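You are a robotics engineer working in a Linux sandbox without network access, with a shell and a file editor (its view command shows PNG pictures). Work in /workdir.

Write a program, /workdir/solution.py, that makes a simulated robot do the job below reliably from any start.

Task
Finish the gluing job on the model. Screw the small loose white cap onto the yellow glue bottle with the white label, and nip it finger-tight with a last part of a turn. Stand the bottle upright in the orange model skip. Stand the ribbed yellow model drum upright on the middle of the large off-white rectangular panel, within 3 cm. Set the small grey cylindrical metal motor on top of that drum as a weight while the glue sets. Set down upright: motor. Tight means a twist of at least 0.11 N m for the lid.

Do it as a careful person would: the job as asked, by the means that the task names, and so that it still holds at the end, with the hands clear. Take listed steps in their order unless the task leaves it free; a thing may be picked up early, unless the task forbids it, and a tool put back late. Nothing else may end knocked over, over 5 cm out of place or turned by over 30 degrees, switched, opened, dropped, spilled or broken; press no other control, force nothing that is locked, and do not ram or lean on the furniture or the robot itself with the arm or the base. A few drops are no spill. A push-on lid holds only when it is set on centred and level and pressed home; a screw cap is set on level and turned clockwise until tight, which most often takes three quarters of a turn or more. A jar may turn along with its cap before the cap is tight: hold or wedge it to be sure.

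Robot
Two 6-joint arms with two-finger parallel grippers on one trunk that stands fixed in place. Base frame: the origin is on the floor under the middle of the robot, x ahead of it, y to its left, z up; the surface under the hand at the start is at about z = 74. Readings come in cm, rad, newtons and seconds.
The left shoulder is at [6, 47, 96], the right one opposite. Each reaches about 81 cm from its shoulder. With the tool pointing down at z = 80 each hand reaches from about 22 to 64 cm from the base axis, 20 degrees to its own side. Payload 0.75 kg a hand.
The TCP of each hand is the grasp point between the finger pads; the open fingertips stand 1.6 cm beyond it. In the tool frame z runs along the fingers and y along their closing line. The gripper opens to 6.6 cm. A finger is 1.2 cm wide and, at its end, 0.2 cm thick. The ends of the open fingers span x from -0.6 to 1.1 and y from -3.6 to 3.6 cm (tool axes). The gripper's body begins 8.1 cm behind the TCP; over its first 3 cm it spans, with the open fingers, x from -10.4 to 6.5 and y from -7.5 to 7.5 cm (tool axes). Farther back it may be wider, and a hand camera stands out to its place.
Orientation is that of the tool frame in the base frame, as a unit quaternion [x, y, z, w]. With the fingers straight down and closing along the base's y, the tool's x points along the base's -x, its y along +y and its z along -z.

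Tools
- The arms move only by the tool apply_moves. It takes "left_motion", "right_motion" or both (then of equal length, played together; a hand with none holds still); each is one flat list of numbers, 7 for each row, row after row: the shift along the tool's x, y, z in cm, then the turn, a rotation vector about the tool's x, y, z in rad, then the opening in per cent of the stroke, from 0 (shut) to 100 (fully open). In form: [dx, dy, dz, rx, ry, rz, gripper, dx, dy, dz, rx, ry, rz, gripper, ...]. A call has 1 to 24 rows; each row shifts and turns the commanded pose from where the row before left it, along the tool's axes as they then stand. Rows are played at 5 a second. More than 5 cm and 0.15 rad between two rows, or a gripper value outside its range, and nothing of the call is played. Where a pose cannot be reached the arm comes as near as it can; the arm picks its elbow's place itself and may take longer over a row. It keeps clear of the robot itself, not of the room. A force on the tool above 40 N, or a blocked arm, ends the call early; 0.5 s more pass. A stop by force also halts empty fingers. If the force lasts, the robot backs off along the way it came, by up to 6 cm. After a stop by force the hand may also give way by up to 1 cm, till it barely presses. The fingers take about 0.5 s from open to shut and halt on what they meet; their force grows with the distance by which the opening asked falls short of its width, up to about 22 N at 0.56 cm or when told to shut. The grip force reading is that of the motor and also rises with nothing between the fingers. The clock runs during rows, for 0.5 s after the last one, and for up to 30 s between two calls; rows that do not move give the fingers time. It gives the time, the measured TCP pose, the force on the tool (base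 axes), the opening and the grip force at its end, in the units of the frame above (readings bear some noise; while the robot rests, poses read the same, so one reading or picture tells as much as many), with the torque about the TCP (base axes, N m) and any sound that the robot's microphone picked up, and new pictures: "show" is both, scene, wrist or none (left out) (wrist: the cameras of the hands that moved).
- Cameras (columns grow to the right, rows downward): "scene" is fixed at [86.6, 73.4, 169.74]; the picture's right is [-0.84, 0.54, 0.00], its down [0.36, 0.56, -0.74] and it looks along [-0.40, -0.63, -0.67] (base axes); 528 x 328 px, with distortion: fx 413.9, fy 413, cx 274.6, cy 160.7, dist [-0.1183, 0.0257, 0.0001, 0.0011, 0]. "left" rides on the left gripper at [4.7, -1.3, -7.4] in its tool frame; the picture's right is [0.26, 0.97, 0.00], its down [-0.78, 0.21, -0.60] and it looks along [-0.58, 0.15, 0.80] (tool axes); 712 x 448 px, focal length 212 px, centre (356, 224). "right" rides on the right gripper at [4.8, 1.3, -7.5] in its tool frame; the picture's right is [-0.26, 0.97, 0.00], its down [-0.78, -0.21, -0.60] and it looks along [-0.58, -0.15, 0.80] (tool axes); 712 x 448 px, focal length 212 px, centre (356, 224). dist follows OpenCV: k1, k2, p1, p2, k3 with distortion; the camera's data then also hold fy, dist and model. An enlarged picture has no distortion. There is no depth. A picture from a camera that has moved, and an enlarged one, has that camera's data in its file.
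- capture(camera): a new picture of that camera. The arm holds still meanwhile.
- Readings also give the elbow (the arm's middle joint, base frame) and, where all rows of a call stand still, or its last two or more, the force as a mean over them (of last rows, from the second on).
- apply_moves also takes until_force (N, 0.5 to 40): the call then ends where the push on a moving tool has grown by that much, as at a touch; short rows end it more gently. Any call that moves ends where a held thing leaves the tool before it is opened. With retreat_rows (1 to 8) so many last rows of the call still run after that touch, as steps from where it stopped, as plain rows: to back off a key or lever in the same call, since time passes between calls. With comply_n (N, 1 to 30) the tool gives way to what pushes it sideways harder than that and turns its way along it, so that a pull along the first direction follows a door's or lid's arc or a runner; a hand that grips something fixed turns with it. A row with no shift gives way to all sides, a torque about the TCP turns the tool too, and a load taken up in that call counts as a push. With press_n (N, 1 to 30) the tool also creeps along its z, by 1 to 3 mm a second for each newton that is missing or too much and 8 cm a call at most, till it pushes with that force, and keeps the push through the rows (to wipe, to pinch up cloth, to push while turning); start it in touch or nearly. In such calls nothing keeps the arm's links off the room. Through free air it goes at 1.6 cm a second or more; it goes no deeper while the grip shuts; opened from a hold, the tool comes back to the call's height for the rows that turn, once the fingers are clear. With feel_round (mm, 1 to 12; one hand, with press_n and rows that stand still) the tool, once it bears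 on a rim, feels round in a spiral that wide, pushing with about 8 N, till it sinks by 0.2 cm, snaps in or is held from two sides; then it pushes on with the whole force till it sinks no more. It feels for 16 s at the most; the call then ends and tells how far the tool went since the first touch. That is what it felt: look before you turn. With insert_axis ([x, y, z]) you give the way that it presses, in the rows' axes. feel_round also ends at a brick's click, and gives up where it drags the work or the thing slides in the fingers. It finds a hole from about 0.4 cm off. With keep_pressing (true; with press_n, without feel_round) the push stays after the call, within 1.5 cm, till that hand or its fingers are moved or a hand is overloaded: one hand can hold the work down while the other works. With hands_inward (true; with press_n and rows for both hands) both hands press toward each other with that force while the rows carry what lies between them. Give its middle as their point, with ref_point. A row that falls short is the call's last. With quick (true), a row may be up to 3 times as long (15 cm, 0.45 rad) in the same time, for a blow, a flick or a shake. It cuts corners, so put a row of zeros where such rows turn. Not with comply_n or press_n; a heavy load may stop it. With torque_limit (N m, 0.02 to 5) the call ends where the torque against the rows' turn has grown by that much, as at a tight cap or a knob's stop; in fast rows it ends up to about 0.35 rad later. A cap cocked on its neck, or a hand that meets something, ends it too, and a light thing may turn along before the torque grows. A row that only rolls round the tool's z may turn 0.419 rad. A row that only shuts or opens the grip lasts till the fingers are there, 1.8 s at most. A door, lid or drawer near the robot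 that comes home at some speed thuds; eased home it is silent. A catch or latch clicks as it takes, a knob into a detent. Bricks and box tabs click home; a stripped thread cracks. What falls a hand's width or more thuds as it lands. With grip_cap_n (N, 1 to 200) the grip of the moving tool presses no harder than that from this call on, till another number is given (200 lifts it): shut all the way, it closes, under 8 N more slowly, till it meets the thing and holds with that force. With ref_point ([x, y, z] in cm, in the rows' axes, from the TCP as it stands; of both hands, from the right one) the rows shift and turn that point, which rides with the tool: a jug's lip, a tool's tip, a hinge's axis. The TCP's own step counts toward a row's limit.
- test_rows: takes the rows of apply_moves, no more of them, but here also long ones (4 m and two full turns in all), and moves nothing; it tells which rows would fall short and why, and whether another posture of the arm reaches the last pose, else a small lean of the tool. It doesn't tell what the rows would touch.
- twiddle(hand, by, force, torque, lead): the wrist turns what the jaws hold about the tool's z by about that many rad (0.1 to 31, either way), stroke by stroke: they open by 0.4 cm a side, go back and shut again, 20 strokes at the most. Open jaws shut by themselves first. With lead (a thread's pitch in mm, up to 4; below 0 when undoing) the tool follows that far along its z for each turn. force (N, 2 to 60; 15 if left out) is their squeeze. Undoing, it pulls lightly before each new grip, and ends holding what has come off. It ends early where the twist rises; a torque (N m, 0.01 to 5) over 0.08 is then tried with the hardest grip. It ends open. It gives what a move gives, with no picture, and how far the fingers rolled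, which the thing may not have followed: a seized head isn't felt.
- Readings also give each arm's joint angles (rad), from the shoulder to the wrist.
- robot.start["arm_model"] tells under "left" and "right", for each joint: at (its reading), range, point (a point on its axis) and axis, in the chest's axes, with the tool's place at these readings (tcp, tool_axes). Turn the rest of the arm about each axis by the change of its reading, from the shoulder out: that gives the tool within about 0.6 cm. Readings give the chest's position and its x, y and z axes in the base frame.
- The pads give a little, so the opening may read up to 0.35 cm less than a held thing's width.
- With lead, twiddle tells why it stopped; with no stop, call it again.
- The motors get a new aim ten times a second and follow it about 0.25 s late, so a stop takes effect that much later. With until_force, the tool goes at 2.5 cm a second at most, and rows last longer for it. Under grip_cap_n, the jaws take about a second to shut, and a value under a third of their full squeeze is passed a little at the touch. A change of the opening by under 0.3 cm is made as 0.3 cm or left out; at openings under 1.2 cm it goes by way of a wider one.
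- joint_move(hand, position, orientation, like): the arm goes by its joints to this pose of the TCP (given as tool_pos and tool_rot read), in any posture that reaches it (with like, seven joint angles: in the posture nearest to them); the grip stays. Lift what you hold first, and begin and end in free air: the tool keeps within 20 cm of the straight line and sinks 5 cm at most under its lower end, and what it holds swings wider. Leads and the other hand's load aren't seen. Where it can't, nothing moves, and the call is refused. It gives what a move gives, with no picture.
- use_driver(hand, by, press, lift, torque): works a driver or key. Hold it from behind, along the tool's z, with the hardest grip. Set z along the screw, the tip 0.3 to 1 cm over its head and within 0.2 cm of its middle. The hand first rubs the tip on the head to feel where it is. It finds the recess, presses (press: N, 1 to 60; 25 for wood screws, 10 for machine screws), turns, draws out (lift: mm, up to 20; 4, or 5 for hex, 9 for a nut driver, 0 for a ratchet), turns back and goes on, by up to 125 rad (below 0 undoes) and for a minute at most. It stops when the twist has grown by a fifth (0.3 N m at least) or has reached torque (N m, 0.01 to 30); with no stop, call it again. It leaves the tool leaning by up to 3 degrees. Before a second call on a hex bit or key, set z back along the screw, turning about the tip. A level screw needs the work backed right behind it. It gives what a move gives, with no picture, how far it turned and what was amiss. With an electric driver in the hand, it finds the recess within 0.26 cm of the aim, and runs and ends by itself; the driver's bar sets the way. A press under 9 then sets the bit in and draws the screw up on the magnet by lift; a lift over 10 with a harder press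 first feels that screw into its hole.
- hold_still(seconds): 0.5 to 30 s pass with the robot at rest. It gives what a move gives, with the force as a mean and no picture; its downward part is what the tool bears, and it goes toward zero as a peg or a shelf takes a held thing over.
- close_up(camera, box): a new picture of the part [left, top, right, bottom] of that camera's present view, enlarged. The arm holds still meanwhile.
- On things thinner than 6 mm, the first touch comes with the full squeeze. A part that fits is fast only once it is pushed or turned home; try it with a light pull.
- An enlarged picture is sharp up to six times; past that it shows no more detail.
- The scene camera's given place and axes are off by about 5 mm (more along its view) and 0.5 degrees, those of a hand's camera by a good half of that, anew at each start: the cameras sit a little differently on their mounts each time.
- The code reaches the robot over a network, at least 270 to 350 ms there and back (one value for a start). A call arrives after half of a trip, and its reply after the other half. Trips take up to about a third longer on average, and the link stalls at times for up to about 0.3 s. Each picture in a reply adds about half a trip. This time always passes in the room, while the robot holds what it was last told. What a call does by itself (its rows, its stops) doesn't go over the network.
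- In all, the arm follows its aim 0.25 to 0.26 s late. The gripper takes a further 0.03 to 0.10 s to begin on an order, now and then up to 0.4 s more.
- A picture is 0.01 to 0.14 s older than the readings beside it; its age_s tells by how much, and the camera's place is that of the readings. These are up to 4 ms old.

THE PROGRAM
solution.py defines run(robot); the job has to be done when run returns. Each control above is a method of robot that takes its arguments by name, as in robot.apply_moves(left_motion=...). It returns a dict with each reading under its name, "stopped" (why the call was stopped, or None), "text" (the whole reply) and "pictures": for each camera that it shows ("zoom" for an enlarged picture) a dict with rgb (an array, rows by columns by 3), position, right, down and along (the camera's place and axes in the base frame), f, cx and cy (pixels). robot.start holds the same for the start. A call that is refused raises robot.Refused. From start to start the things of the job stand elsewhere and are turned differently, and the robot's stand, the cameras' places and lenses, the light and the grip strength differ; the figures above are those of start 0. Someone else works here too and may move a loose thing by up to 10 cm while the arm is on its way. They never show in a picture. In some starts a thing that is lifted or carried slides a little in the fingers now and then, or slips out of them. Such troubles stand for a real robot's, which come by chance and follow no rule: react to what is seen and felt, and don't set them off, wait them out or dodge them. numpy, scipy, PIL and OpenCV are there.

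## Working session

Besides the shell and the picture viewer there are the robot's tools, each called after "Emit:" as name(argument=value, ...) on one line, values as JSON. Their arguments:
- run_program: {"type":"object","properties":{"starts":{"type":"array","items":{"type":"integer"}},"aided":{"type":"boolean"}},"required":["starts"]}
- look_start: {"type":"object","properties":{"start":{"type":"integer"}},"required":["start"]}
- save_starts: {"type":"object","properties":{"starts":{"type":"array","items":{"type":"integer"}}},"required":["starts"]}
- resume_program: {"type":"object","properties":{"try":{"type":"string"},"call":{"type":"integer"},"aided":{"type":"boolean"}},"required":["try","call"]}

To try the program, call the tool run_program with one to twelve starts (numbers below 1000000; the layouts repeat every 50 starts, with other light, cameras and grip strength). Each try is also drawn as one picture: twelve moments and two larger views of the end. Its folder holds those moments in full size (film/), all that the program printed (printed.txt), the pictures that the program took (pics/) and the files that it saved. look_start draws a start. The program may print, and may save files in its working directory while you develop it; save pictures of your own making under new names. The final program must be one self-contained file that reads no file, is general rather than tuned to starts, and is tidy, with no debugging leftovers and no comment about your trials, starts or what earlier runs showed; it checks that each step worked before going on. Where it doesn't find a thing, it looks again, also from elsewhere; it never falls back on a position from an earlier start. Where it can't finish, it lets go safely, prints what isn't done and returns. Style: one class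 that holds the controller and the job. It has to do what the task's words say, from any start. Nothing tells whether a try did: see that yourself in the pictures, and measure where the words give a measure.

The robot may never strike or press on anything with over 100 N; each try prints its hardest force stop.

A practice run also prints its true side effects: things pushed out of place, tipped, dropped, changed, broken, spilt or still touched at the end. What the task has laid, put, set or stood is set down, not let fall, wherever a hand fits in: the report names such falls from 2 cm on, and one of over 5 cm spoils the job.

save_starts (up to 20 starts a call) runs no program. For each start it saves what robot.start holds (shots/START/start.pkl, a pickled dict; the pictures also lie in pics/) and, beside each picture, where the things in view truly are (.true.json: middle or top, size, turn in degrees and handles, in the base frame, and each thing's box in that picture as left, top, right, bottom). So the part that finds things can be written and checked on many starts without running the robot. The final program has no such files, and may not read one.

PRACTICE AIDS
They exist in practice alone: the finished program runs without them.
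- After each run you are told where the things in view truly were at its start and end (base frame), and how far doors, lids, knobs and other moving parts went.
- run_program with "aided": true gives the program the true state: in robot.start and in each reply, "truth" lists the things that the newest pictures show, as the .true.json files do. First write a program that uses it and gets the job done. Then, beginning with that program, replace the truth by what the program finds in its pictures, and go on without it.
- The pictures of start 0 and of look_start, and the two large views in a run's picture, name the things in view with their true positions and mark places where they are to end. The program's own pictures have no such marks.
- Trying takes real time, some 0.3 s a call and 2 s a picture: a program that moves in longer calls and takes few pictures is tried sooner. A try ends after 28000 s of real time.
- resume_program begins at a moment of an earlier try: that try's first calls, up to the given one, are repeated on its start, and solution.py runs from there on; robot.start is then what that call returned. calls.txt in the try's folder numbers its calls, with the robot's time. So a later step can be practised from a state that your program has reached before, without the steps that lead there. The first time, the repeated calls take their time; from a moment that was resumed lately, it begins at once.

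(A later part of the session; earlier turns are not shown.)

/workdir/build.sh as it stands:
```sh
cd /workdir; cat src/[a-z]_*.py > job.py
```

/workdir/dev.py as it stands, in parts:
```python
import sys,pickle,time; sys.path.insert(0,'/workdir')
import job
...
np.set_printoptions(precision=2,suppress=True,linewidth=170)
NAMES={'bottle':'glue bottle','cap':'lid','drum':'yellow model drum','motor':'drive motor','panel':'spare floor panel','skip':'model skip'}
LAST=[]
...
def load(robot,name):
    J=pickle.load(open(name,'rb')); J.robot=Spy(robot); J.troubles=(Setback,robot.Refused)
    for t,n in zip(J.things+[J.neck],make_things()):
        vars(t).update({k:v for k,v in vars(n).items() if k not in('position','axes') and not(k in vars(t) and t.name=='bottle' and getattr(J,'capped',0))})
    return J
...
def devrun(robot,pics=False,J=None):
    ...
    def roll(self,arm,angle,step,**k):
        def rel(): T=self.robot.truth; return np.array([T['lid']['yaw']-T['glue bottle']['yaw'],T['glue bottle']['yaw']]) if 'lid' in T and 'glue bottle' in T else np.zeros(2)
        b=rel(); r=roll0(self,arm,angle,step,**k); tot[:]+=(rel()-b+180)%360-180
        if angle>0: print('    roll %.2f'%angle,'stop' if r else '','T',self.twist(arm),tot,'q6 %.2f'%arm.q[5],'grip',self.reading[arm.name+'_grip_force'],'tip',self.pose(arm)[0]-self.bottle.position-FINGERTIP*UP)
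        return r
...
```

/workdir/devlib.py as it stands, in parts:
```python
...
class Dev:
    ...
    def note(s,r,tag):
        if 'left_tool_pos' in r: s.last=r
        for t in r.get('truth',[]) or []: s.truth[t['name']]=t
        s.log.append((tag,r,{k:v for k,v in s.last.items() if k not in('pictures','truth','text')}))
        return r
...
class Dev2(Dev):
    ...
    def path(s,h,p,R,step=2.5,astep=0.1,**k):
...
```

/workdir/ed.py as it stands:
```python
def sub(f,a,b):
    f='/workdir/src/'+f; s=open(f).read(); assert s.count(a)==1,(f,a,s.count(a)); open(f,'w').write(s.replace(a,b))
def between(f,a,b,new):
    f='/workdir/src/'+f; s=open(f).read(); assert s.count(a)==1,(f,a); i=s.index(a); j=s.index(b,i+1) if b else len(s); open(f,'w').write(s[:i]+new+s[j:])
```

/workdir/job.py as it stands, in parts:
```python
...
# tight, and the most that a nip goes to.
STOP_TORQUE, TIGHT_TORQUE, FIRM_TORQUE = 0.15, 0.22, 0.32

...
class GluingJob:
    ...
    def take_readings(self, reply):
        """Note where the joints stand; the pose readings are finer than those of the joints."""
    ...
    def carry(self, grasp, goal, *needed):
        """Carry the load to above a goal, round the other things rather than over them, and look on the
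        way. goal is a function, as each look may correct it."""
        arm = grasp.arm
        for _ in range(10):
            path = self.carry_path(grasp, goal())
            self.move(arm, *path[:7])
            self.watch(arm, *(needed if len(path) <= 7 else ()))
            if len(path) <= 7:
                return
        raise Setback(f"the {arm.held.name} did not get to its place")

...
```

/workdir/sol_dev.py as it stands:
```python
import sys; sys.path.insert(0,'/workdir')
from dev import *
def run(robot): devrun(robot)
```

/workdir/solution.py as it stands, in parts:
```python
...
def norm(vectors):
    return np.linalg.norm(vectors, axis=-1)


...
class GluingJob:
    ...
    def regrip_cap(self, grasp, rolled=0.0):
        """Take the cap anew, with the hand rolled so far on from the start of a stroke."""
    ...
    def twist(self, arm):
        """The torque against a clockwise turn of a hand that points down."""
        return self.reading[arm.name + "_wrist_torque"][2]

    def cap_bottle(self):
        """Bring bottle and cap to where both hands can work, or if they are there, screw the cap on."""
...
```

```bash
cd /workdir && cat > sol_curve.py <<'EOF'
import sys; sys.path.insert(0,'/workdir')
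from dev import *
class Done(Exception): pass
def run(robot):
    import glob
    t=robot.start['time_s']
    name=None
    for f in ('053_start114/J066','052_start107/J045','048_start77/J096'):
        K=pickle.load(open('/workdir/runs/%s.pkl'%f,'rb'))
        if abs(K.reading['time_s']-t)<3 and norm(np.subtract(K.reading['left_tool_pos'],robot.start['left_tool_pos']))<0.5: name=f
    J=load(robot,'/workdir/runs/%s.pkl'%name); R=J.robot
    tot=[0.0]
    def rel(): T=R.truth; return T['lid']['yaw']-T['glue bottle']['yaw']
    def roll(arm,a,s,**k):
        b=rel(); J.roll(arm,a,s,**k); tot[0]-=(rel()-b+180)%360-180
    def tighten(grasp):
        arm=grasp.arm
        for _ in range(3):
            J.regrip_cap(grasp); roll(arm,1.2,0.1)
        J.regrip_cap(grasp); roll(arm,0.5,0.1)
        J.regrip_cap(grasp); out=[]; high=0
        for i in range(34):
            roll(arm,0.035,0.035); out.append('%d:%d'%(tot[0],100*J.twist(arm)))
            high+=J.twist(arm)>0.5
            if high>=2: break
        print('in ',' '.join(out),'grip',J.reading[arm.name+'_grip_force'])
        J.regrip_cap(grasp,1.0); out=[]
        for i in range(18):
            roll(arm,-0.035,0.035); out.append('%d:%d'%(tot[0],100*J.twist(arm)))
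        print('out',' '.join(out))
        raise Done
    J.tighten=tighten
    try: J.cap_bottle()
    except Done: pass
EOF
cp sol_curve.py solution.py
```

```text
(no output)
```

Emit:
resume_program(try="053_start114", call=66, aided=true)

```text
start 114: the program ran to its end; ended at 296 s after 112 calls; force stops 0; side effects: glue yellow is still touched; glue yellow/cap is still touched; picture: runs/055_start114/film.png
truly, at the start (base frame, cm): glue bottle middle [52.9, -19.4, 78.9], turned 22.0 degrees; model skip middle [63.0, -24.5, 76.3], turned 0.0 degrees; yellow model drum middle [41.1, -31.5, 77.1], turned 58.0 degrees; spare floor panel middle [47.5, 11.1, 74.4], turned -4.0 degrees; drive motor middle [44.3, -4.2, 76.8], turned 130.0 degrees; lid middle [54.0, -3.0, 74.8], turned -90.0 degrees; spare wheel middle [62.0, -49.5, 75.1], turned -90.0 degrees; model timber middle [68.5, -38.8, 74.7], turned -85.0 degrees; paint brush middle [71.4, 4.1, 74.5], turned 5.0 degrees
truly, at the end (base frame, cm): glue bottle middle [36.4, -12.0, 78.9], turned 40.0 degrees; model skip middle [63.0, -24.5, 76.3], turned 0.0 degrees; yellow model drum middle [41.1, -31.5, 77.1], turned 58.0 degrees; spare floor panel middle [47.5, 11.1, 74.4], turned -4.0 degrees; drive motor middle [44.3, -4.2, 76.8], turned 130.0 degrees; lid middle [36.4, -12.1, 83.4], turned -48.0 degrees; yellow duster middle [72.3, -9.4, 74.0], its own corners [[62.3, 1.0, 74.1], [61.7, -18.8, 74.1], [81.6, -19.4, 74.2], [82.2, 0.3, 74.1]], 100% lying open; paint brush middle [71.4, 4.1, 74.5], turned 5.0 degrees; model timber middle [71.0, -32.5, 74.7], turned -104.0 degrees; cup of nuts middle [75.5, -23.5, 77.0], turned -90.0 degrees; model timber middle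 [68.5, -38.8, 74.7], turned -85.0 degrees
truly, parts that move: near cab door turns from 0 (shut) to 80 (open) degrees: 0 at the start, 0 to 0 on the way, 0 at the end
      truth 25 lid [44.0, -20.1, 74.8] > [44.1, -20.1, 76.9] tilt 0
      truth 27 lid [44.1, -20.1, 76.9] > [40.2, -14.9, 86.2] tilt 1
      truth 29 lid [40.2, -14.9, 86.2] > [36.4, -12.0, 88.9] tilt 1
      truth 31 lid [36.3, -12.0, 88.9] > [36.5, -11.8, 84.7] tilt 0
      truth 33 lid [36.5, -11.8, 84.7] > [36.7, -11.9, 83.6] tilt 0
      call 33 PRESS None t 196.7 [[0.4, 1.2, 1.9], [3.4, 5.1, 19.0]] {'foot_top_z': [82.8, 84.4], 'tilt': 0} 
in  234:-2 236:0 237:0 239:1 241:1 243:1 245:-4 247:-3 249:0 251:1 253:-1 255:4 257:2 259:5 261:4 263:8 265:11 267:14 269:16 271:12 273:16 275:18 277:19 278:30 281:20 283:18 283:51 284:62 grip 30.1
out 283:-18 281:-20 279:-19 277:-19 275:-17 273:-18 271:-19 269:-13 267:-11 265:-9 262:-7 261:-10 258:-10 256:-2 254:-10 252:-8 250:2 248:-3
```

Emit:
resume_program(try="052_start107", call=45, aided=true)

```text
start 107: the program ran to its end; ended at 262 s after 117 calls; force stops 0; side effects: glue yellow is still touched; glue yellow/cap is still touched; picture: runs/056_start107/film.png
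truly, at the start (base frame, cm): glue bottle middle [43.2, -12.4, 78.9], turned 175.0 degrees; model skip middle [58.0, -24.5, 76.3], turned 0.0 degrees; yellow model drum middle [33.8, -13.0, 77.1], turned -20.0 degrees; spare floor panel middle [35.2, 15.4, 74.4], turned -165.0 degrees; drive motor middle [29.1, -1.8, 76.8], turned -137.0 degrees; lid middle [49.0, -3.0, 74.8], turned -90.0 degrees; stray screw middle [53.0, 10.5, 74.2], turned -35.0 degrees; spare wheel middle [57.0, -49.5, 75.1], turned -90.0 degrees; model timber middle [63.5, -38.8, 74.7], turned -85.0 degrees; model timber middle [65.0, -41.0, 74.7], turned -86.0 degrees; model timber middle [66.0, -32.5, 74.7], turned -104.0 degrees; paint brush middle [66.4, 4.1, 74.5], turned 5.0 degrees; cup of nuts middle [70.5, -23.5, 77.0], turned -90.0 degrees; green battery middle [58.0, -60.0, 75.0], turned -86.0 degrees; model pallet middle [67.5, -50.5, 74.5], turned -99.0 degrees; paint stirrer middle [69.1, 8.4, 74.4], turned -10.0 degrees
truly, at the end (base frame, cm): glue bottle middle [43.1, -12.4, 78.9], turned -179.0 degrees; model skip middle [58.0, -24.5, 76.3], turned 0.0 degrees; yellow model drum middle [33.8, -13.0, 77.1], turned -20.0 degrees; spare floor panel middle [35.2, 15.4, 74.4], turned -165.0 degrees; drive motor middle [29.1, -1.8, 76.8], turned -137.0 degrees; lid middle [43.1, -12.4, 83.4], turned -16.0 degrees; yellow duster middle [67.3, -9.4, 74.0], its own corners [[57.3, 1.0, 74.1], [56.7, -18.8, 74.1], [76.6, -19.4, 74.2], [77.2, 0.3, 74.1]], 100% lying open; paint brush middle [66.4, 4.1, 74.5], turned 5.0 degrees; cup of nuts middle [70.5, -23.5, 77.0], turned -90.0 degrees; model timber middle [66.0, -32.5, 74.7], turned -104.0 degrees; paint stirrer middle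 [69.1, 8.4, 74.4], turned -10.0 degrees; model timber middle [63.5, -38.8, 74.7], turned -85.0 degrees; model timber middle [65.0, -41.0, 74.7], turned -86.0 degrees; orange battery middle [81.0, -16.0, 75.0], turned -96.0 degrees; tail light board middle [82.5, -8.0, 74.7], turned -90.0 degrees; spare wheel middle [57.0, -49.5, 75.1], turned -90.0 degrees
truly, parts that move: near cab door turns from 0 (shut) to 80 (open) degrees: 0 at the start, 0 to 0 on the way, 0 at the end
      truth 24 lid [39.1, -21.8, 74.9] > [39.1, -21.8, 76.6] tilt 0
      truth 26 lid [39.1, -21.8, 76.6] > [41.5, -16.3, 87.2] tilt 1
      truth 28 lid [41.5, -16.3, 87.2] > [43.4, -12.5, 87.1] tilt 0
      truth 30 lid [43.4, -12.5, 87.1] > [43.3, -12.3, 85.0] tilt 0
      truth 32 lid [43.3, -12.3, 85.0] > [43.4, -12.2, 83.7] tilt 1
      call 32 PRESS None t 153.3 [[0.6, -0.1, -0.6], [1.1, 1.4, 13.0]] {'foot_top_z': [82.8, 84.5], 'tilt': 1} 
in  236:7 238:5 240:6 242:4 244:9 246:4 248:6 250:13 252:12 254:11 256:19 258:15 260:17 262:18 264:23 266:27 267:23 270:25 271:28 271:36 271:44 271:46 271:50 271:47 271:50 271:45 271:37 271:36 271:34 271:33 271:31 271:42 271:39 272:43 grip 27.9
out 271:-26 272:-22 272:-17 270:-28 268:-28 266:-28 264:-17 262:-17 260:-19 258:-15 256:-14 254:-12 252:-9 249:-9 247:-4 245:-9 243:-1 241:-11
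```

```bash
cd /workdir && grep -n "== cap_bottle\|== tighten" runs/053_start110/log.txt runs/049_start85/log.txt runs/048_start73/log.txt
sed -e "s#('053_start114/J066','052_start107/J045','048_start77/J096')#[f[14:-4] for f in glob.glob('/workdir/runs/053_start110/J*.pkl')+glob.glob('/workdir/runs/048_start77/J096.pkl')]#" -e 's/high>=2/high>=10/' -e 's/range(34)/range(38)/' sol_curve.py > solution.py; grep -n glob solution.py
```

```text
runs/053_start110/log.txt:2:== cap_bottle  call 22 t 34.4
runs/053_start110/log.txt:23:== cap_bottle  call 42 t 89.9
runs/053_start110/log.txt:48:== cap_bottle  call 64 t 129.7
runs/053_start110/log.txt:82:== tighten  call 99 t 189.2
runs/049_start85/log.txt:2:== cap_bottle  call 22 t 33.9
runs/049_start85/log.txt:24:== cap_bottle  call 41 t 83.5
runs/049_start85/log.txt:52:== cap_bottle  call 66 t 122.3
runs/049_start85/log.txt:80:== tighten  call 99 t 181.5
runs/048_start73/log.txt:2:== cap_bottle  call 22 t 35.1
runs/048_start73/log.txt:27:== cap_bottle  call 46 t 99.1
runs/048_start73/log.txt:60:== tighten  call 89 t 187.8
5:    import glob
8:    for f in [f[14:-4] for f in glob.glob('/workdir/runs/053_start110/J*.pkl')+glob.glob('/workdir/runs/048_start77/J096.pkl')]:
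```

Emit:
resume_program(try="053_start110", call=64, aided=true)

```text
start 110: the program ran to its end; ended at 291 s after 120 calls; force stops 0; side effects: glue yellow is still touched; glue yellow/cap is still touched; picture: runs/057_start110/film.png
truly, at the start (base frame, cm): glue bottle middle [43.3, -2.4, 78.9], turned -82.0 degrees; model skip middle [58.0, -24.5, 76.3], turned 0.0 degrees; yellow model drum middle [27.0, -25.4, 77.1], turned -7.0 degrees; spare floor panel middle [41.7, 10.8, 74.4], turned 10.0 degrees; drive motor middle [42.2, -13.3, 76.8], turned 131.0 degrees; lid middle [49.0, -3.0, 74.8], turned -90.0 degrees; spare wheel middle [57.0, -49.5, 75.1], turned -90.0 degrees; model timber middle [63.5, -38.8, 74.7], turned -85.0 degrees; model timber middle [65.0, -41.0, 74.7], turned -86.0 degrees; model timber middle [66.0, -32.5, 74.7], turned -104.0 degrees
truly, at the end (base frame, cm): glue bottle middle [36.1, -3.8, 78.9], turned -76.0 degrees; model skip middle [58.0, -24.5, 76.3], turned 0.0 degrees; yellow model drum middle [27.0, -25.4, 77.1], turned -7.0 degrees; spare floor panel middle [41.7, 10.8, 74.4], turned 10.0 degrees; drive motor middle [42.2, -13.3, 76.8], turned 131.0 degrees; lid middle [36.1, -3.8, 83.4], turned -34.0 degrees; stray screw middle [53.0, 10.5, 74.2], turned -35.0 degrees; yellow duster middle [67.3, -9.4, 74.0], its own corners [[57.3, 1.0, 74.1], [56.7, -18.8, 74.1], [76.6, -19.4, 74.2], [77.2, 0.3, 74.1]], 100% lying open; paint brush middle [66.4, 4.1, 74.5], turned 5.0 degrees; paint stirrer middle [69.1, 8.4, 74.4], turned -10.0 degrees; cup of nuts middle [70.5, -23.5, 77.0], turned -90.0 degrees; model timber middle [66.0, -32.5, 74.7], turned -104.0 degrees
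truly, parts that move: near cab door turns from 0 (shut) to 80 (open) degrees: 0 at the start, 0 to 0 on the way, 0 at the end
      truth 24 lid [31.7, -13.8, 74.8] > [31.8, -13.5, 76.9] tilt 0
      truth 26 lid [31.8, -13.4, 76.9] > [34.4, -7.5, 88.5] tilt 0
      truth 28 lid [34.4, -7.5, 88.5] > [36.1, -4.0, 88.7] tilt 0
      truth 30 lid [36.0, -4.0, 88.7] > [35.9, -3.8, 84.8] tilt 1
      truth 32 lid [35.9, -3.8, 84.8] > [36.0, -3.8, 83.6] tilt 0
      call 32 PRESS None t 185.3 [[0.0, 1.4, 2.3], [5.5, 6.9, 15.1]] {'foot_top_z': [82.8, 84.5], 'tilt': 0} 
in  235:3 237:1 239:5 241:6 243:7 245:8 247:12 249:11 251:17 253:10 255:18 257:15 258:18 260:23 262:21 264:25 266:23 268:28 270:20 272:39 272:49 272:44 272:43 272:43 272:55 272:57 272:48 272:51 272:50 272:49 272:49 272:37 271:44 271:40 271:46 271:46 271:16 271:31 grip 32.6
out 270:-30 268:-28 266:-27 264:-31 262:-25 260:-27 258:-24 256:-21 254:-24 252:-22 250:-18 247:-17 245:-16 244:-10 241:-10 240:-13 238:-17 235:-4
```

Emit:
resume_program(try="048_start77", call=96, aided=true)

```text
start 77: the program ran to its end; ended at 349 s after 125 calls; force stops 0; side effects: glue yellow is still touched; glue yellow/cap is still touched; picture: runs/058_start77/film.png
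truly, at the start (base frame, cm): glue bottle middle [49.6, -7.3, 78.9], turned -58.0 degrees; model skip middle [63.0, -19.5, 76.3], turned 0.0 degrees; yellow model drum middle [52.1, -17.0, 77.1], turned 143.0 degrees; spare floor panel middle [45.5, 12.8, 74.4], turned 168.0 degrees; drive motor middle [42.5, -10.3, 76.8], turned 16.0 degrees; lid middle [54.0, 2.0, 74.8], turned -90.0 degrees; spare wheel middle [62.0, -44.5, 75.1], turned -90.0 degrees
truly, at the end (base frame, cm): glue bottle middle [35.9, 4.4, 78.9], turned -44.0 degrees; model skip middle [63.0, -19.5, 76.3], turned 0.0 degrees; yellow model drum middle [52.1, -17.0, 77.1], turned 143.0 degrees; spare floor panel middle [45.5, 12.8, 74.4], turned 168.0 degrees; drive motor middle [42.5, -10.3, 76.8], turned 16.0 degrees; lid middle [35.9, 4.4, 83.4], turned 107.0 degrees; stray screw middle [58.0, 15.5, 74.2], turned -35.0 degrees; paint brush middle [71.4, 9.1, 74.5], turned 5.0 degrees; yellow duster middle [72.3, -4.4, 74.0], its own corners [[62.3, 6.0, 74.1], [61.7, -13.8, 74.1], [81.6, -14.4, 74.2], [82.2, 5.3, 74.1]], 100% lying open; paint stirrer middle [74.1, 13.4, 74.4], turned -10.0 degrees
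truly, parts that move: near cab door turns from 0 (shut) to 80 (open) degrees: 0 at the start, 0 to 0 on the way, 0 at the end; far cab door turns from 0 (shut) to 80 (open) degrees: 0 at the start, 0 to 0 on the way, 0 at the end
      truth 25 lid [44.0, 23.9, 74.8] > [43.9, 23.9, 76.7] tilt 0
      truth 27 lid [43.9, 23.9, 76.7] > [41.3, 17.6, 78.0] tilt 1
      truth 29 lid [41.3, 17.6, 78.0] > [38.7, 10.9, 79.0] tilt 1
      truth 31 lid [38.7, 10.9, 79.0] > [35.9, 4.2, 87.0] tilt 0
      truth 33 lid [35.9, 4.2, 87.0] > [35.8, 4.7, 84.8] tilt 0
      truth 38 lid [35.9, 4.5, 84.8] > [36.0, 4.4, 83.6] tilt 0
      call 38 PRESS None t 241.9 [[4.6, -6.4, 14.5], [0.2, -0.4, 1.2]] {'foot_top_z': [82.8, 84.4], 'tilt': 0} 
in  235:1 237:5 239:4 240:4 243:3 244:-1 246:7 248:5 250:7 252:9 254:9 256:22 258:15 260:19 262:23 263:28 265:21 266:19 266:19 268:32 270:18 272:19 272:22 272:32 271:26 271:33 271:43 272:33 272:28 272:35 271:21 271:26 271:21 271:28 271:17 272:22 272:33 272:33 grip 19.9
out 271:-26 269:-30 267:-28 265:-21 263:-23 261:-20 259:-22 257:-15 255:-20 253:-19 251:-13 249:-13 247:-8 245:-11 243:-10 240:0 238:-9 237:-11
```

```bash
cd /workdir && cp -r src src_bak4 && python - <<'EOF'
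from ed import *
sub('i_cap.py','''        for _ in range(10):
            self.roll(arm, 0.035, 0.035)
            if self.twist(arm) > FIRM_TORQUE:
                break
        self.take_readings(self.robot.hold_still(seconds=0.5))
        return self.twist(arm) > TIGHT_TORQUE
''','''        twists = []
        for _ in range(14):
            self.roll(arm, 0.035, 0.035)
            twists.append(self.twist(arm))
            if twists[-1] > FIRM_TORQUE:
                return True
        return np.mean(twists[-7:]) > TIGHT_TORQUE
''')
sub('a_head.py','0.15, 0.22, 0.32','0.15, 0.22, 0.40')
EOF
sh build.sh; grep -n -B3 "FIRM_TORQUE =" job.py; cp sol_dev.py solution.py
```

```text
79-LEAST_STROKES = 3
80-# Twists in N m, with the wrist's own friction: the growth that ends a stroke, the least that counts as
81-# tight, and the most that a nip goes to.
82:STOP_TORQUE, TIGHT_TORQUE, FIRM_TORQUE = 0.15, 0.22, 0.40
```

Emit:
run_program(starts=[130,131,132,133,134,135,136,137,77,73], aided=true)

```text
start 130: the program ran to its end; ended at 433 s after 251 calls; force stops 0; side effects: none; picture: runs/059_start130/film.png
truly, at the start (base frame, cm): glue bottle middle [51.0, -10.4, 78.9], turned -16.0 degrees; model skip middle [63.0, -19.5, 76.3], turned 0.0 degrees; yellow model drum middle [42.7, -10.0, 77.1], turned -168.0 degrees; spare floor panel middle [49.3, 15.8, 74.4], turned 78.0 degrees; drive motor middle [33.7, 7.2, 76.8], turned 178.0 degrees; lid middle [54.0, 2.0, 74.8], turned -90.0 degrees; model timber middle [68.5, -33.8, 74.7], turned -85.0 degrees
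truly, at the end (base frame, cm): glue bottle middle [63.2, -19.3, 79.3], turned -27.0 degrees; model skip middle [63.0, -19.5, 76.3], turned 0.0 degrees; yellow model drum middle [49.6, 15.6, 77.9], turned -160.0 degrees; spare floor panel middle [49.3, 15.8, 74.4], turned 78.0 degrees; drive motor middle [49.6, 15.4, 83.9], turned -163.0 degrees; near cab door middle [32.5, -74.5, 89.9], turned to 0.0 degrees (shut 0.0, open 80.0); stray screw middle [59.1, -38.1, 74.2], turned 20.0 degrees
truly, parts that move: near cab door turns from 0 (shut) to 80 (open) degrees: 0 at the start, 0 to 0 on the way, 0 at the end; far cab door turns from 0 (shut) to 80 (open) degrees: 0 at the start, 0 to 0 on the way, 0 at the end
bottle r l10 c0.5 [ 52. -11.]>[38.  0.] | cap l l28 c2.4 [55.  1.]>[40. 16.] | set_cap_on@104 | tighten@141 cap-292 bottle2 T0.54 | bottle r l20 c1.3 [38.  0.]>[ 64. -20.] | drum l l35 c2.5 [ 43. -11.]>[50. 15.] | motor l l0 c0.0 [34.  6.]>[50. 15.] | take_stock@251
open: []

start 131: the program ran to its end; ended at 405 s after 230 calls; force stops 0; side effects: none; picture: runs/059_start131/film.png
truly, at the start (base frame, cm): glue bottle middle [35.8, 4.0, 78.9], turned -101.0 degrees; model skip middle [53.0, -14.5, 76.3], turned 0.0 degrees; yellow model drum middle [45.3, -4.3, 77.1], turned 157.0 degrees; spare floor panel middle [35.6, 26.1, 74.4], turned -48.0 degrees; drive motor middle [34.8, -2.0, 76.8], turned 96.0 degrees; lid middle [44.0, 7.0, 74.8], turned -90.0 degrees; paint brush middle [61.4, 14.1, 74.5], turned 5.0 degrees; stray screw middle [48.2, -20.7, 74.2], turned -106.0 degrees; paint stirrer middle [64.1, 18.4, 74.4], turned -10.0 degrees; yellow duster middle [62.3, 0.6, 74.0], its own corners [[52.3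, 11.0, 74.1], [51.7, -8.8, 74.1], [71.6, -9.4, 74.2], [72.2, 10.3, 74.1]], 100% lying open
truly, at the end (base frame, cm): glue bottle middle [53.1, -14.3, 79.3], turned -133.0 degrees; model skip middle [53.0, -14.5, 76.3], turned 0.0 degrees; yellow model drum middle [35.8, 26.0, 77.9], turned 179.0 degrees; spare floor panel middle [35.6, 26.1, 74.4], turned -48.0 degrees; drive motor middle [35.7, 26.0, 83.9], turned 123.0 degrees; near cab door middle [22.5, -69.5, 89.9], turned to 0.0 degrees (shut 0.0, open 80.0); far cab door middle [39.9, -69.5, 89.9], turned to 0.0 degrees (shut 0.0, open 80.0); spare wheel middle [52.0, -39.5, 75.1], turned -90.0 degrees; truck front wheels middle [31.2, -71.5, 78.3], turned to -0.0 degrees (shut 0.0, open 360.0); green battery middle [53.0, -50.0, 75.0], turned -86.0 degrees; model truck middle [31.2, -90.7, 88.5], turned -90.0 degrees; loading ramp middle [52.0, 52.7, 74.6], turned -90.0 degrees; stray screw middle [48.2, -20.7, 74.2], turned -106.0 degrees; stray screw middle [48.0, 20.5, 74.2], turned -35.0 degrees; lid middle [53.1, -14.3, 83.7], turned 105.0 degrees; model timber middle [58.5, -28.8, 74.7], turned -85.0 degrees
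truly, parts that move: near cab door turns from 0 (shut) to 80 (open) degrees: 0 at the start, 0 to 0 on the way, 0 at the end; far cab door turns from 0 (shut) to 80 (open) degrees: 0 at the start, 0 to 0 on the way, 0 at the end; truck front wheels turns from 0 (shut) to 360 (open) degrees: -0 at the start, -0 to -0 on the way, -0 at the end
bottle l l0 c0.1 [35.  3.]>[28. 18.] | set_cap_on@81 | tighten@108 cap-268 bottle0 T0.42 | bottle r l35 c2.6 [28. 18.]>[ 52. -15.] | drum l l20 c1.7 [45. -5.]>[35. 26.] | motor l l0 c0.4 [34. -3.]>[35. 26.] | take_stock@230
open: []

start 132: the program ran to its end; ended at 468 s after 268 calls; force stops 0; side effects: none; picture: runs/059_start132/film.png
truly, at the start (base frame, cm): glue bottle middle [44.2, -7.8, 78.9], turned -9.0 degrees; model skip middle [58.0, -19.5, 76.3], turned 0.0 degrees; yellow model drum middle [27.6, -13.1, 77.1], turned 118.0 degrees; spare floor panel middle [33.3, 16.1, 74.4], turned -147.0 degrees; drive motor middle [33.0, 2.2, 76.8], turned 111.0 degrees; lid middle [49.0, 2.0, 74.8], turned -90.0 degrees; model timber middle [63.5, -33.8, 74.7], turned -85.0 degrees; model timber middle [66.0, -27.5, 74.7], turned -104.0 degrees; spare wheel middle [57.0, -44.5, 75.1], turned -90.0 degrees; model timber middle [65.0, -36.0, 74.7], turned -86.0 degrees; cup of nuts middle [70.5, -18.5, 77.0], turned -90.0 degrees; paint brush middle [66.4, 9.1, 74.5], turned 5.0 degrees; yellow duster middle [67.3, -4.4, 74.0], its own corners [[57.3, 6.0, 74.1], [56.7, -13.8, 74.1], [76.6, -14.4, 74.2], [77.2, 5.3, 74.1]], 100% lying open; paint stirrer middle [69.1, 13.4, 74.4], turned -10.0 degrees
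truly, at the end (base frame, cm): glue bottle middle [58.1, -19.4, 79.3], turned -26.0 degrees; model skip middle [58.0, -19.5, 76.3], turned 0.0 degrees; yellow model drum middle [33.5, 16.1, 77.9], turned -146.0 degrees; spare floor panel middle [33.3, 16.1, 74.4], turned -147.0 degrees; drive motor middle [33.4, 16.3, 83.9], turned 121.0 degrees; near cab door middle [27.5, -74.5, 89.9], turned to 0.0 degrees (shut 0.0, open 80.0); stray screw middle [51.4, 34.3, 74.2], turned -111.0 degrees; stray screw middle [53.2, -25.7, 74.2], turned -106.0 degrees; spare wheel middle [57.0, -44.5, 75.1], turned -90.0 degrees; far cab door middle [44.9, -74.5, 89.9], turned to 0.0 degrees (shut 0.0, open 80.0); loading ramp middle [57.0, 47.7, 74.6], turned -90.0 degrees; lid middle [58.1, -19.4, 83.7], turned -174.0 degrees; truck front wheels middle [36.2, -76.5, 78.3], turned to -0.0 degrees (shut 0.0, open 360.0); green battery middle [58.0, -55.0, 75.0], turned -86.0 degrees
truly, parts that move: near cab door turns from 0 (shut) to 80 (open) degrees: 0 at the start, 0 to 0 on the way, 0 at the end; far cab door turns from 0 (shut) to 80 (open) degrees: 0 at the start, 0 to 0 on the way, 0 at the end; truck front wheels turns from 0 (shut) to 360 (open) degrees: -0 at the start, -0 to -0 on the way, -0 at the end
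bottle r l0 c0.0 [44. -8.]>[ 40. -16.] | cap r l20 c1.8 [49.  1.]>[ 46. -26.] | set_cap_on@98 | tighten@136 cap-340 bottle0 T0.52 | bottle r l10 c0.5 [ 40. -16.]>[ 57. -20.] | drum l l20 c2.1 [ 27. -14.]>[33. 16.] | !! pick_up @174: the drum has been moved | take_stock@195 | drum r l35 c2.9 [ 32. -19.]>[33. 16.] | motor l l0 c0.0 [33.  2.]>[33. 16.] | take_stock@268
open: []

start 133: the program ran to its end; ended at 455 s after 275 calls; force stops 0; side effects: none; picture: runs/059_start133/film.png
truly, at the start (base frame, cm): glue bottle middle [47.6, -3.0, 78.9], turned 3.0 degrees; model skip middle [58.0, -14.5, 76.3], turned 0.0 degrees; yellow model drum middle [40.5, -14.5, 77.1], turned 112.0 degrees; spare floor panel middle [45.0, 22.3, 74.4], turned -92.0 degrees; drive motor middle [34.7, 13.8, 76.8], turned -103.0 degrees; spare wheel middle [57.0, -39.5, 75.1], turned -90.0 degrees; model timber middle [63.5, -28.8, 74.7], turned -85.0 degrees; model timber middle [65.0, -31.0, 74.7], turned -86.0 degrees; model timber middle [66.0, -22.5, 74.7], turned -104.0 degrees; cup of nuts middle [70.5, -13.5, 77.0], turned -90.0 degrees; lid middle [49.0, 7.0, 74.8], turned -90.0 degrees; green battery middle [58.0, -50.0, 75.0], turned -86.0 degrees; model pallet middle [67.5, -40.5, 74.5], turned -99.0 degrees; blue model drum middle [79.5, -30.0, 77.1], turned -90.0 degrees; yellow duster middle [67.3, 0.6, 74.0], its own corners [[57.3, 11.0, 74.1], [56.7, -8.8, 74.1], [76.6, -9.4, 74.2], [77.2, 10.3, 74.1]], 100% lying open; blue model drum middle [80.8, -25.8, 77.1], turned -20.0 degrees
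truly, at the end (base frame, cm): glue bottle middle [57.8, -14.5, 79.3], turned -14.0 degrees; model skip middle [58.0, -14.5, 76.3], turned 0.0 degrees; yellow model drum middle [45.1, 22.2, 77.9], turned 153.0 degrees; spare floor panel middle [45.0, 22.3, 74.4], turned -92.0 degrees; drive motor middle [45.1, 22.2, 83.9], turned -85.0 degrees; near cab door middle [27.5, -69.5, 89.9], turned to 0.0 degrees (shut 0.0, open 80.0); far cab door middle [44.9, -69.5, 89.9], turned to 0.0 degrees (shut 0.0, open 80.0); stray screw middle [54.1, -33.1, 74.2], turned 20.0 degrees; spare wheel middle [57.0, -39.5, 75.1], turned -90.0 degrees; truck front wheels middle [36.2, -71.5, 78.3], turned to -0.0 degrees (shut 0.0, open 360.0); model truck middle [36.2, -90.7, 88.5], turned -90.0 degrees; loading ramp middle [57.0, 52.7, 74.6], turned -90.0 degrees; stray screw middle [53.2, -20.7, 74.2], turned -106.0 degrees; stray screw middle [53.0, 20.5, 74.2], turned -35.0 degrees; green battery middle [58.0, -50.0, 75.0], turned -86.0 degrees; lid middle [57.8, -14.5, 83.7], turned 106.0 degrees
truly, parts that move: near cab door turns from 0 (shut) to 80 (open) degrees: 0 at the start, 0 to 0 on the way, 0 at the end; far cab door turns from 0 (shut) to 80 (open) degrees: 0 at the start, 0 to 0 on the way, 0 at the end; truck front wheels turns from 0 (shut) to 360 (open) degrees: -0 at the start, -0 to -0 on the way, -0 at the end
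bottle r l10 c0.9 [47. -4.]>[36.  4.] | cap l l10 c0.6 [48.  6.]>[34. 22.] | set_cap_on@106 | tighten@143 cap-269 bottle-2 T0.44 | bottle r l20 c1.1 [36.  4.]>[ 57. -16.] | drum r l0 c0.0 [ 40. -16.]>[34.  0.] | drum l l0 c0.0 [34.  0.]>[44. 21.] | motor l l0 c0.0 [34. 13.]>[44. 21.] | take_stock@275
open: []

start 134: the program ran to its end; ended at 463 s after 267 calls; force stops 0; side effects: none; picture: runs/059_start134/film.png
truly, at the start (base frame, cm): glue bottle middle [51.7, -5.1, 78.9], turned -166.0 degrees; model skip middle [63.0, -14.5, 76.3], turned 0.0 degrees; yellow model drum middle [37.1, -20.7, 77.1], turned -166.0 degrees; spare floor panel middle [41.8, 20.1, 74.4], turned 79.0 degrees; drive motor middle [41.2, 1.7, 76.8], turned -23.0 degrees; lid middle [54.0, 7.0, 74.8], turned -90.0 degrees; spare wheel middle [62.0, -39.5, 75.1], turned -90.0 degrees; model timber middle [68.5, -28.8, 74.7], turned -85.0 degrees; model timber middle [70.0, -31.0, 74.7], turned -86.0 degrees; model timber middle [71.0, -22.5, 74.7], turned -104.0 degrees
truly, at the end (base frame, cm): glue bottle middle [63.4, -14.4, 79.3], turned -179.0 degrees; model skip middle [63.0, -14.5, 76.3], turned 0.0 degrees; yellow model drum middle [42.0, 20.0, 77.9], turned -83.0 degrees; spare floor panel middle [41.8, 20.1, 74.4], turned 79.0 degrees; drive motor middle [42.0, 20.1, 83.9], turned -8.0 degrees; near cab door middle [32.5, -69.5, 89.9], turned to 0.0 degrees (shut 0.0, open 80.0); far cab door middle [49.9, -69.5, 89.9], turned to 0.0 degrees (shut 0.0, open 80.0); truck front wheels middle [41.2, -71.5, 78.3], turned to -0.0 degrees (shut 0.0, open 360.0); stray screw middle [56.4, 39.3, 74.2], turned -111.0 degrees; model truck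 middle [41.2, -90.7, 88.5], turned -90.0 degrees; stray screw middle [59.1, -33.1, 74.2], turned 20.0 degrees
truly, parts that move: far cab door turns from 0 (shut) to 80 (open) degrees: 0 at the start, 0 to 0 on the way, 0 at the end; truck front wheels turns from 0 (shut) to 360 (open) degrees: -0 at the start, -0 to -0 on the way, -0 at the end; near cab door turns from 0 (shut) to 80 (open) degrees: 0 at the start, 0 to 0 on the way, 0 at the end
bottle r l20 c1.0 [52. -5.]>[36.  8.] | cap l l20 c1.1 [54.  8.]>[52. 16.] | set_cap_on@106 | tighten@135 cap-274 bottle2 T0.51 | bottle r l28 c1.5 [36.  8.]>[ 63. -14.] | drum r l0 c0.0 [ 37. -20.]>[36. -2.] | drum l l0 c0.9 [36. -2.]>[42. 21.] | motor l l0 c0.3 [41.  2.]>[42. 21.] | take_stock@267
open: []

start 135: the program ran to its end; ended at 440 s after 261 calls; force stops 0; side effects: none; picture: runs/059_start135/film.png
truly, at the start (base frame, cm): glue bottle middle [40.6, -7.8, 78.9], turned -14.0 degrees; model skip middle [63.0, -19.5, 76.3], turned 0.0 degrees; yellow model drum middle [52.1, -14.1, 77.1], turned -33.0 degrees; spare floor panel middle [37.3, 13.3, 74.4], turned -169.0 degrees; drive motor middle [34.5, -4.3, 76.8], turned -10.0 degrees; lid middle [54.0, 2.0, 74.8], turned -90.0 degrees; paint brush middle [71.4, 9.1, 74.5], turned 5.0 degrees
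truly, at the end (base frame, cm): glue bottle middle [62.8, -19.5, 79.3], turned -15.0 degrees; model skip middle [63.0, -19.5, 76.3], turned 0.0 degrees; yellow model drum middle [37.5, 13.5, 77.9], turned -6.0 degrees; spare floor panel middle [37.3, 13.3, 74.4], turned -169.0 degrees; drive motor middle [37.6, 13.4, 83.9], turned 0.0 degrees; near cab door middle [32.5, -74.5, 89.9], turned to 0.0 degrees (shut 0.0, open 80.0); stray screw middle [59.1, -38.1, 74.2], turned 20.0 degrees; far cab door middle [49.9, -74.5, 89.9], turned to 0.0 degrees (shut 0.0, open 80.0); stray screw middle [58.2, -25.7, 74.2], turned -106.0 degrees
truly, parts that move: near cab door turns from 0 (shut) to 80 (open) degrees: 0 at the start, 0 to 0 on the way, 0 at the end; far cab door turns from 0 (shut) to 80 (open) degrees: 0 at the start, 0 to 0 on the way, 0 at the end
bottle r l0 c0.4 [40. -8.]>[42. -4.] | cap r l35 c5.5 [54.  2.]>[ 36. -14.] | set_cap_on@109 | tighten@147 cap-337 bottle-6 T0.45 | bottle r l20 c1.1 [42. -4.]>[ 63. -20.] | drum r l35 c2.1 [ 52. -14.]>[37. 13.] | motor l l10 c0.5 [34. -5.]>[37. 14.] | take_stock@261
open: []

start 136: the program ran to its end; ended at 456 s after 253 calls; force stops 0; side effects: glue yellow tipped; glue yellow was dropped, not set down; picture: runs/059_start136/film.png
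truly, at the start (base frame, cm): glue bottle middle [43.0, -11.4, 78.9], turned 48.0 degrees; model skip middle [53.0, -19.5, 76.3], turned 0.0 degrees; yellow model drum middle [27.3, -2.6, 77.1], turned 173.0 degrees; spare floor panel middle [33.9, 15.4, 74.4], turned 111.0 degrees; drive motor middle [23.8, -9.8, 76.8], turned -145.0 degrees; lid middle [44.0, 2.0, 74.8], turned -90.0 degrees; model timber middle [61.0, -27.5, 74.7], turned -104.0 degrees; model timber middle [58.5, -33.8, 74.7], turned -85.0 degrees; cup of nuts middle [65.5, -18.5, 77.0], turned -90.0 degrees; stray screw middle [48.0, 15.5, 74.2], turned -35.0 degrees; model timber middle [60.0, -36.0, 74.7], turned -86.0 degrees; spare wheel middle [52.0, -44.5, 75.1], turned -90.0 degrees; yellow duster middle [62.3, -4.4, 74.0], its own corners [[52.3, 6.0, 74.1], [51.7, -13.8, 74.1], [71.6, -14.4, 74.2], [72.2, 5.3, 74.1]], 100% lying open
truly, at the end (base frame, cm): glue bottle middle [46.4, -22.7, 76.0], turned 5.0 degrees; model skip middle [53.1, -19.5, 76.3], turned 0.0 degrees; yellow model drum middle [27.3, -2.6, 77.1], turned 173.0 degrees; spare floor panel middle [33.9, 15.4, 74.4], turned 111.0 degrees; drive motor middle [23.8, -9.8, 76.8], turned -145.0 degrees; stray screw middle [46.4, 34.3, 74.2], turned -111.0 degrees; lid middle [46.7, -27.2, 76.0], turned -176.0 degrees; spare wheel middle [52.0, -44.5, 75.1], turned -90.0 degrees; loading ramp middle [52.0, 47.7, 74.6], turned -90.0 degrees; far cab door middle [39.9, -74.5, 89.9], turned to 0.0 degrees (shut 0.0, open 80.0); stray screw middle [48.0, 15.5, 74.2], turned -35.0 degrees; model timber middle [58.5, -33.8, 74.7], turned -85.0 degrees; truck front wheels middle [31.2, -76.5, 78.3], turned to -0.0 degrees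 (shut 0.0, open 360.0); model timber middle [60.0, -36.0, 74.7], turned -86.0 degrees; model truck middle [31.2, -95.7, 88.5], turned -90.0 degrees
truly, parts that move: near cab door turns from 0 (shut) to 80 (open) degrees: 0 at the start, 0 to 0 on the way, 0 at the end; truck front wheels turns from 0 (shut) to 360 (open) degrees: -0 at the start, -0 to -0 on the way, -0 at the end; far cab door turns from 0 (shut) to 80 (open) degrees: 0 at the start, 0 to 0 on the way, 0 at the end
cap r l20 c1.0 [44.  2.]>[ 42. -24.] | set_cap_on@81 | tighten@111 cap-270 bottle-1 T0.43 | bottle r l0 c0.0 [ 43. -12.]>[ 52. -20.] | !! carry @133: the right arm stopped: stopped in row 7 (right hand): the held thing left the tool; the commanded pose is now the measured one | take_stock@158 | bottle r l0 c0.0 [ 42. -16.]>[ 52. -20.] | !! carry @168: the right arm stopped: stopped in row 7 (right hand): the held thing left the tool; the commanded pose is now the measured one | take_stock@193 | !! make_room @193: there is no room to move the bottle | take_stock@213 | !! make_room @213: there is no room to move the bottle | take_stock@233 | !! make_room @233: there is no room to move the bottle | take_stock@253 | !! make_room @253: there is no room to move the bottle
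open: ['stand the bottle up again', 'stand the bottle on the skip', 'stand the drum on the panel', 'stand the motor on the drum']

start 137: the program ran to its end; ended at 585 s after 348 calls; force stops 1, the hardest at 40 N; side effects: none; picture: runs/059_start137/film.png
truly, at the start (base frame, cm): glue bottle middle [36.5, -3.3, 78.9], turned 101.0 degrees; model skip middle [53.0, -14.5, 76.3], turned 0.0 degrees; yellow model drum middle [34.3, -22.1, 77.1], turned -85.0 degrees; spare floor panel middle [29.9, 17.9, 74.4], turned 64.0 degrees; drive motor middle [42.6, 11.9, 76.8], turned -43.0 degrees; lid middle [44.0, 7.0, 74.8], turned -90.0 degrees; stray screw middle [49.1, -33.1, 74.2], turned 20.0 degrees; stray screw middle [48.0, 20.5, 74.2], turned -35.0 degrees; model timber middle [58.5, -28.8, 74.7], turned -85.0 degrees; model timber middle [61.0, -22.5, 74.7], turned -104.0 degrees; spare wheel middle [52.0, -39.5, 75.1], turned -90.0 degrees; model timber middle [60.0, -31.0, 74.7], turned -86.0 degrees; cup of nuts middle [65.5, -13.5, 77.0], turned -90.0 degrees; yellow duster middle [62.3, 0.6, 74.0], its own corners [[52.3, 11.0, 74.1], [51.7, -8.8, 74.1], [71.6, -9.4, 74.2], [72.2, 10.3, 74.1]], 100% lying open; paint brush middle [61.4, 14.1, 74.5], turned 5.0 degrees; model pallet middle [62.5, -40.5, 74.5], turned -99.0 degrees
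truly, at the end (base frame, cm): glue bottle middle [53.0, -14.5, 79.3], turned 81.0 degrees; model skip middle [53.2, -14.5, 76.3], turned 0.0 degrees; yellow model drum middle [30.0, 18.0, 77.9], turned -43.0 degrees; spare floor panel middle [29.9, 17.9, 74.4], turned 64.0 degrees; drive motor middle [29.8, 18.1, 83.9], turned -50.0 degrees; near cab door middle [22.5, -69.5, 89.9], turned to 0.0 degrees (shut 0.0, open 80.0); far cab door middle [39.9, -69.5, 89.9], turned to 0.0 degrees (shut 0.0, open 80.0); stray screw middle [49.1, -33.1, 74.2], turned 20.0 degrees; spare wheel middle [52.0, -39.5, 75.1], turned -90.0 degrees; truck front wheels middle [31.2, -71.5, 78.3], turned to -0.0 degrees (shut 0.0, open 360.0); green battery middle [53.0, -50.0, 75.0], turned -86.0 degrees; model truck middle [31.2, -90.7, 88.5], turned -90.0 degrees; loading ramp middle [52.0, 52.7, 74.6], turned -90.0 degrees; stray screw middle [48.0, 20.5, 74.2], turned -35.0 degrees; stray screw middle [48.2, -20.7, 74.2], turned -106.0 degrees; lid middle [53.0, -14.5, 83.7], turned 140.0 degrees
truly, parts that move: far cab door turns from 0 (shut) to 80 (open) degrees: 0 at the start, 0 to 0 on the way, 0 at the end; truck front wheels turns from 0 (shut) to 360 (open) degrees: -0 at the start, -0 to -0 on the way, -0 at the end; near cab door turns from 0 (shut) to 80 (open) degrees: 0 at the start, 0 to 0 on the way, 0 at the end
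cap r l35 c5.9 [43.  7.]>[ 32. -12.] | set_cap_on@81 | tighten@116 cap-268 bottle0 T0.59 | bottle r l10 c0.5 [36. -3.]>[ 52. -14.] | !! set_down @147: the right arm stopped: stopped in row 2 (right hand): the force on the tool passed its limit at 40 N (the readings are from after the stop); the commanded pose is now the measured one | !! carry @150: the bottle has slid in the fingers | take_stock@181 | bottle r l10 c0.5 [ 42. -14.]>[ 52. -14.] | !! set_down @194: the bottle has slid in the fingers | !! carry @197: the bottle has slid in the fingers | take_stock@229 | bottle r l10 c0.5 [ 42. -14.]>[ 52. -14.] | drum r l0 c0.0 [ 33. -22.]>[30.  2.] | drum l l0 c0.0 [30.  2.]>[29. 18.] | motor l l0 c0.0 [42. 12.]>[29. 18.] | take_stock@348
open: []

start 77: the program ran to its end; ended at 460 s after 273 calls; force stops 0; side effects: none; picture: runs/059_start77/film.png
truly, at the start (base frame, cm): glue bottle middle [49.6, -7.3, 78.9], turned -58.0 degrees; model skip middle [63.0, -19.5, 76.3], turned 0.0 degrees; yellow model drum middle [52.1, -17.0, 77.1], turned 143.0 degrees; spare floor panel middle [45.5, 12.8, 74.4], turned 168.0 degrees; drive motor middle [42.5, -10.3, 76.8], turned 16.0 degrees; lid middle [54.0, 2.0, 74.8], turned -90.0 degrees; spare wheel middle [62.0, -44.5, 75.1], turned -90.0 degrees
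truly, at the end (base frame, cm): glue bottle middle [63.4, -19.5, 79.3], turned -79.0 degrees; model skip middle [63.0, -19.5, 76.3], turned 0.0 degrees; yellow model drum middle [45.7, 12.5, 77.9], turned 174.0 degrees; spare floor panel middle [45.5, 12.8, 74.4], turned 168.0 degrees; drive motor middle [45.7, 12.7, 83.9], turned 34.0 degrees; near cab door middle [32.5, -74.5, 89.9], turned to 0.0 degrees (shut 0.0, open 80.0); stray screw middle [59.1, -38.1, 74.2], turned 20.0 degrees; far cab door middle [49.9, -74.5, 89.9], turned to 0.0 degrees (shut 0.0, open 80.0)
truly, parts that move: near cab door turns from 0 (shut) to 80 (open) degrees: 0 at the start, 0 to 0 on the way, 0 at the end; far cab door turns from 0 (shut) to 80 (open) degrees: 0 at the start, 0 to 0 on the way, 0 at the end
bottle r l10 c0.5 [50. -8.]>[ 36. -14.] | cap r l42 c3.2 [54.  2.]>[ 44. -22.] | set_cap_on@109 | tighten@144 cap-270 bottle0 T0.45 | bottle r l20 c1.2 [ 36. -14.]>[ 63. -20.] | drum r l10 c0.5 [ 52. -17.]>[38.  2.] | drum l l0 c0.0 [38.  2.]>[46. 13.] | motor l l35 c2.0 [ 43. -11.]>[46. 13.] | take_stock@273
open: []

start 73: the program ran to its end; ended at 504 s after 280 calls; force stops 0; side effects: none; picture: runs/059_start73/film.png
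truly, at the start (base frame, cm): glue bottle middle [40.7, 3.4, 78.9], turned 85.0 degrees; model skip middle [63.0, -14.5, 76.3], turned 0.0 degrees; yellow model drum middle [44.0, -23.2, 77.1], turned -37.0 degrees; spare floor panel middle [45.6, 25.3, 74.4], turned 88.0 degrees; drive motor middle [32.4, 4.0, 76.8], turned -179.0 degrees; lid middle [54.0, 7.0, 74.8], turned -90.0 degrees; model timber middle [68.5, -28.8, 74.7], turned -85.0 degrees; spare wheel middle [62.0, -39.5, 75.1], turned -90.0 degrees; model timber middle [71.0, -22.5, 74.7], turned -104.0 degrees; model timber middle [70.0, -31.0, 74.7], turned -86.0 degrees; cup of nuts middle [75.5, -13.5, 77.0], turned -90.0 degrees
truly, at the end (base frame, cm): glue bottle middle [63.1, -14.5, 79.3], turned 59.0 degrees; model skip middle [63.0, -14.5, 76.3], turned 0.0 degrees; yellow model drum middle [45.8, 25.2, 77.9], turned 16.0 degrees; spare floor panel middle [45.6, 25.3, 74.4], turned 88.0 degrees; drive motor middle [45.8, 25.3, 83.9], turned -165.0 degrees; near cab door middle [32.5, -69.5, 89.9], turned to 0.0 degrees (shut 0.0, open 80.0); far cab door middle [49.9, -69.5, 89.9], turned to 0.0 degrees (shut 0.0, open 80.0); truck front wheels middle [41.2, -71.5, 78.3], turned to -0.0 degrees (shut 0.0, open 360.0); stray screw middle [56.4, 39.3, 74.2], turned -111.0 degrees; model truck middle [41.2, -90.7, 88.5], turned -90.0 degrees; stray screw middle [59.1, -33.1, 74.2], turned 20.0 degrees
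truly, parts that move: far cab door turns from 0 (shut) to 80 (open) degrees: 0 at the start, 0 to 0 on the way, 0 at the end; truck front wheels turns from 0 (shut) to 360 (open) degrees: -0 at the start, -0 to -0 on the way, -0 at the end; near cab door turns from 0 (shut) to 80 (open) degrees: 0 at the start, 0 to 0 on the way, 0 at the end
cap l l20 c1.3 [54.  7.]>[36. 14.] | set_cap_on@82 | tighten@118 cap-328 bottle0 T0.41 | bottle r l28 c1.5 [41.  4.]>[ 63. -14.] | drum r l0 c0.0 [ 44. -23.]>[36. -2.] | drum l l10 c0.5 [36. -2.]>[46. 26.] | motor l l0 c0.0 [32.  5.]>[46. 26.] | !! pick_up @212: the motor has been moved | take_stock@234 | motor l l0 c0.0 [39.  7.]>[46. 26.] | take_stock@280
open: []
```

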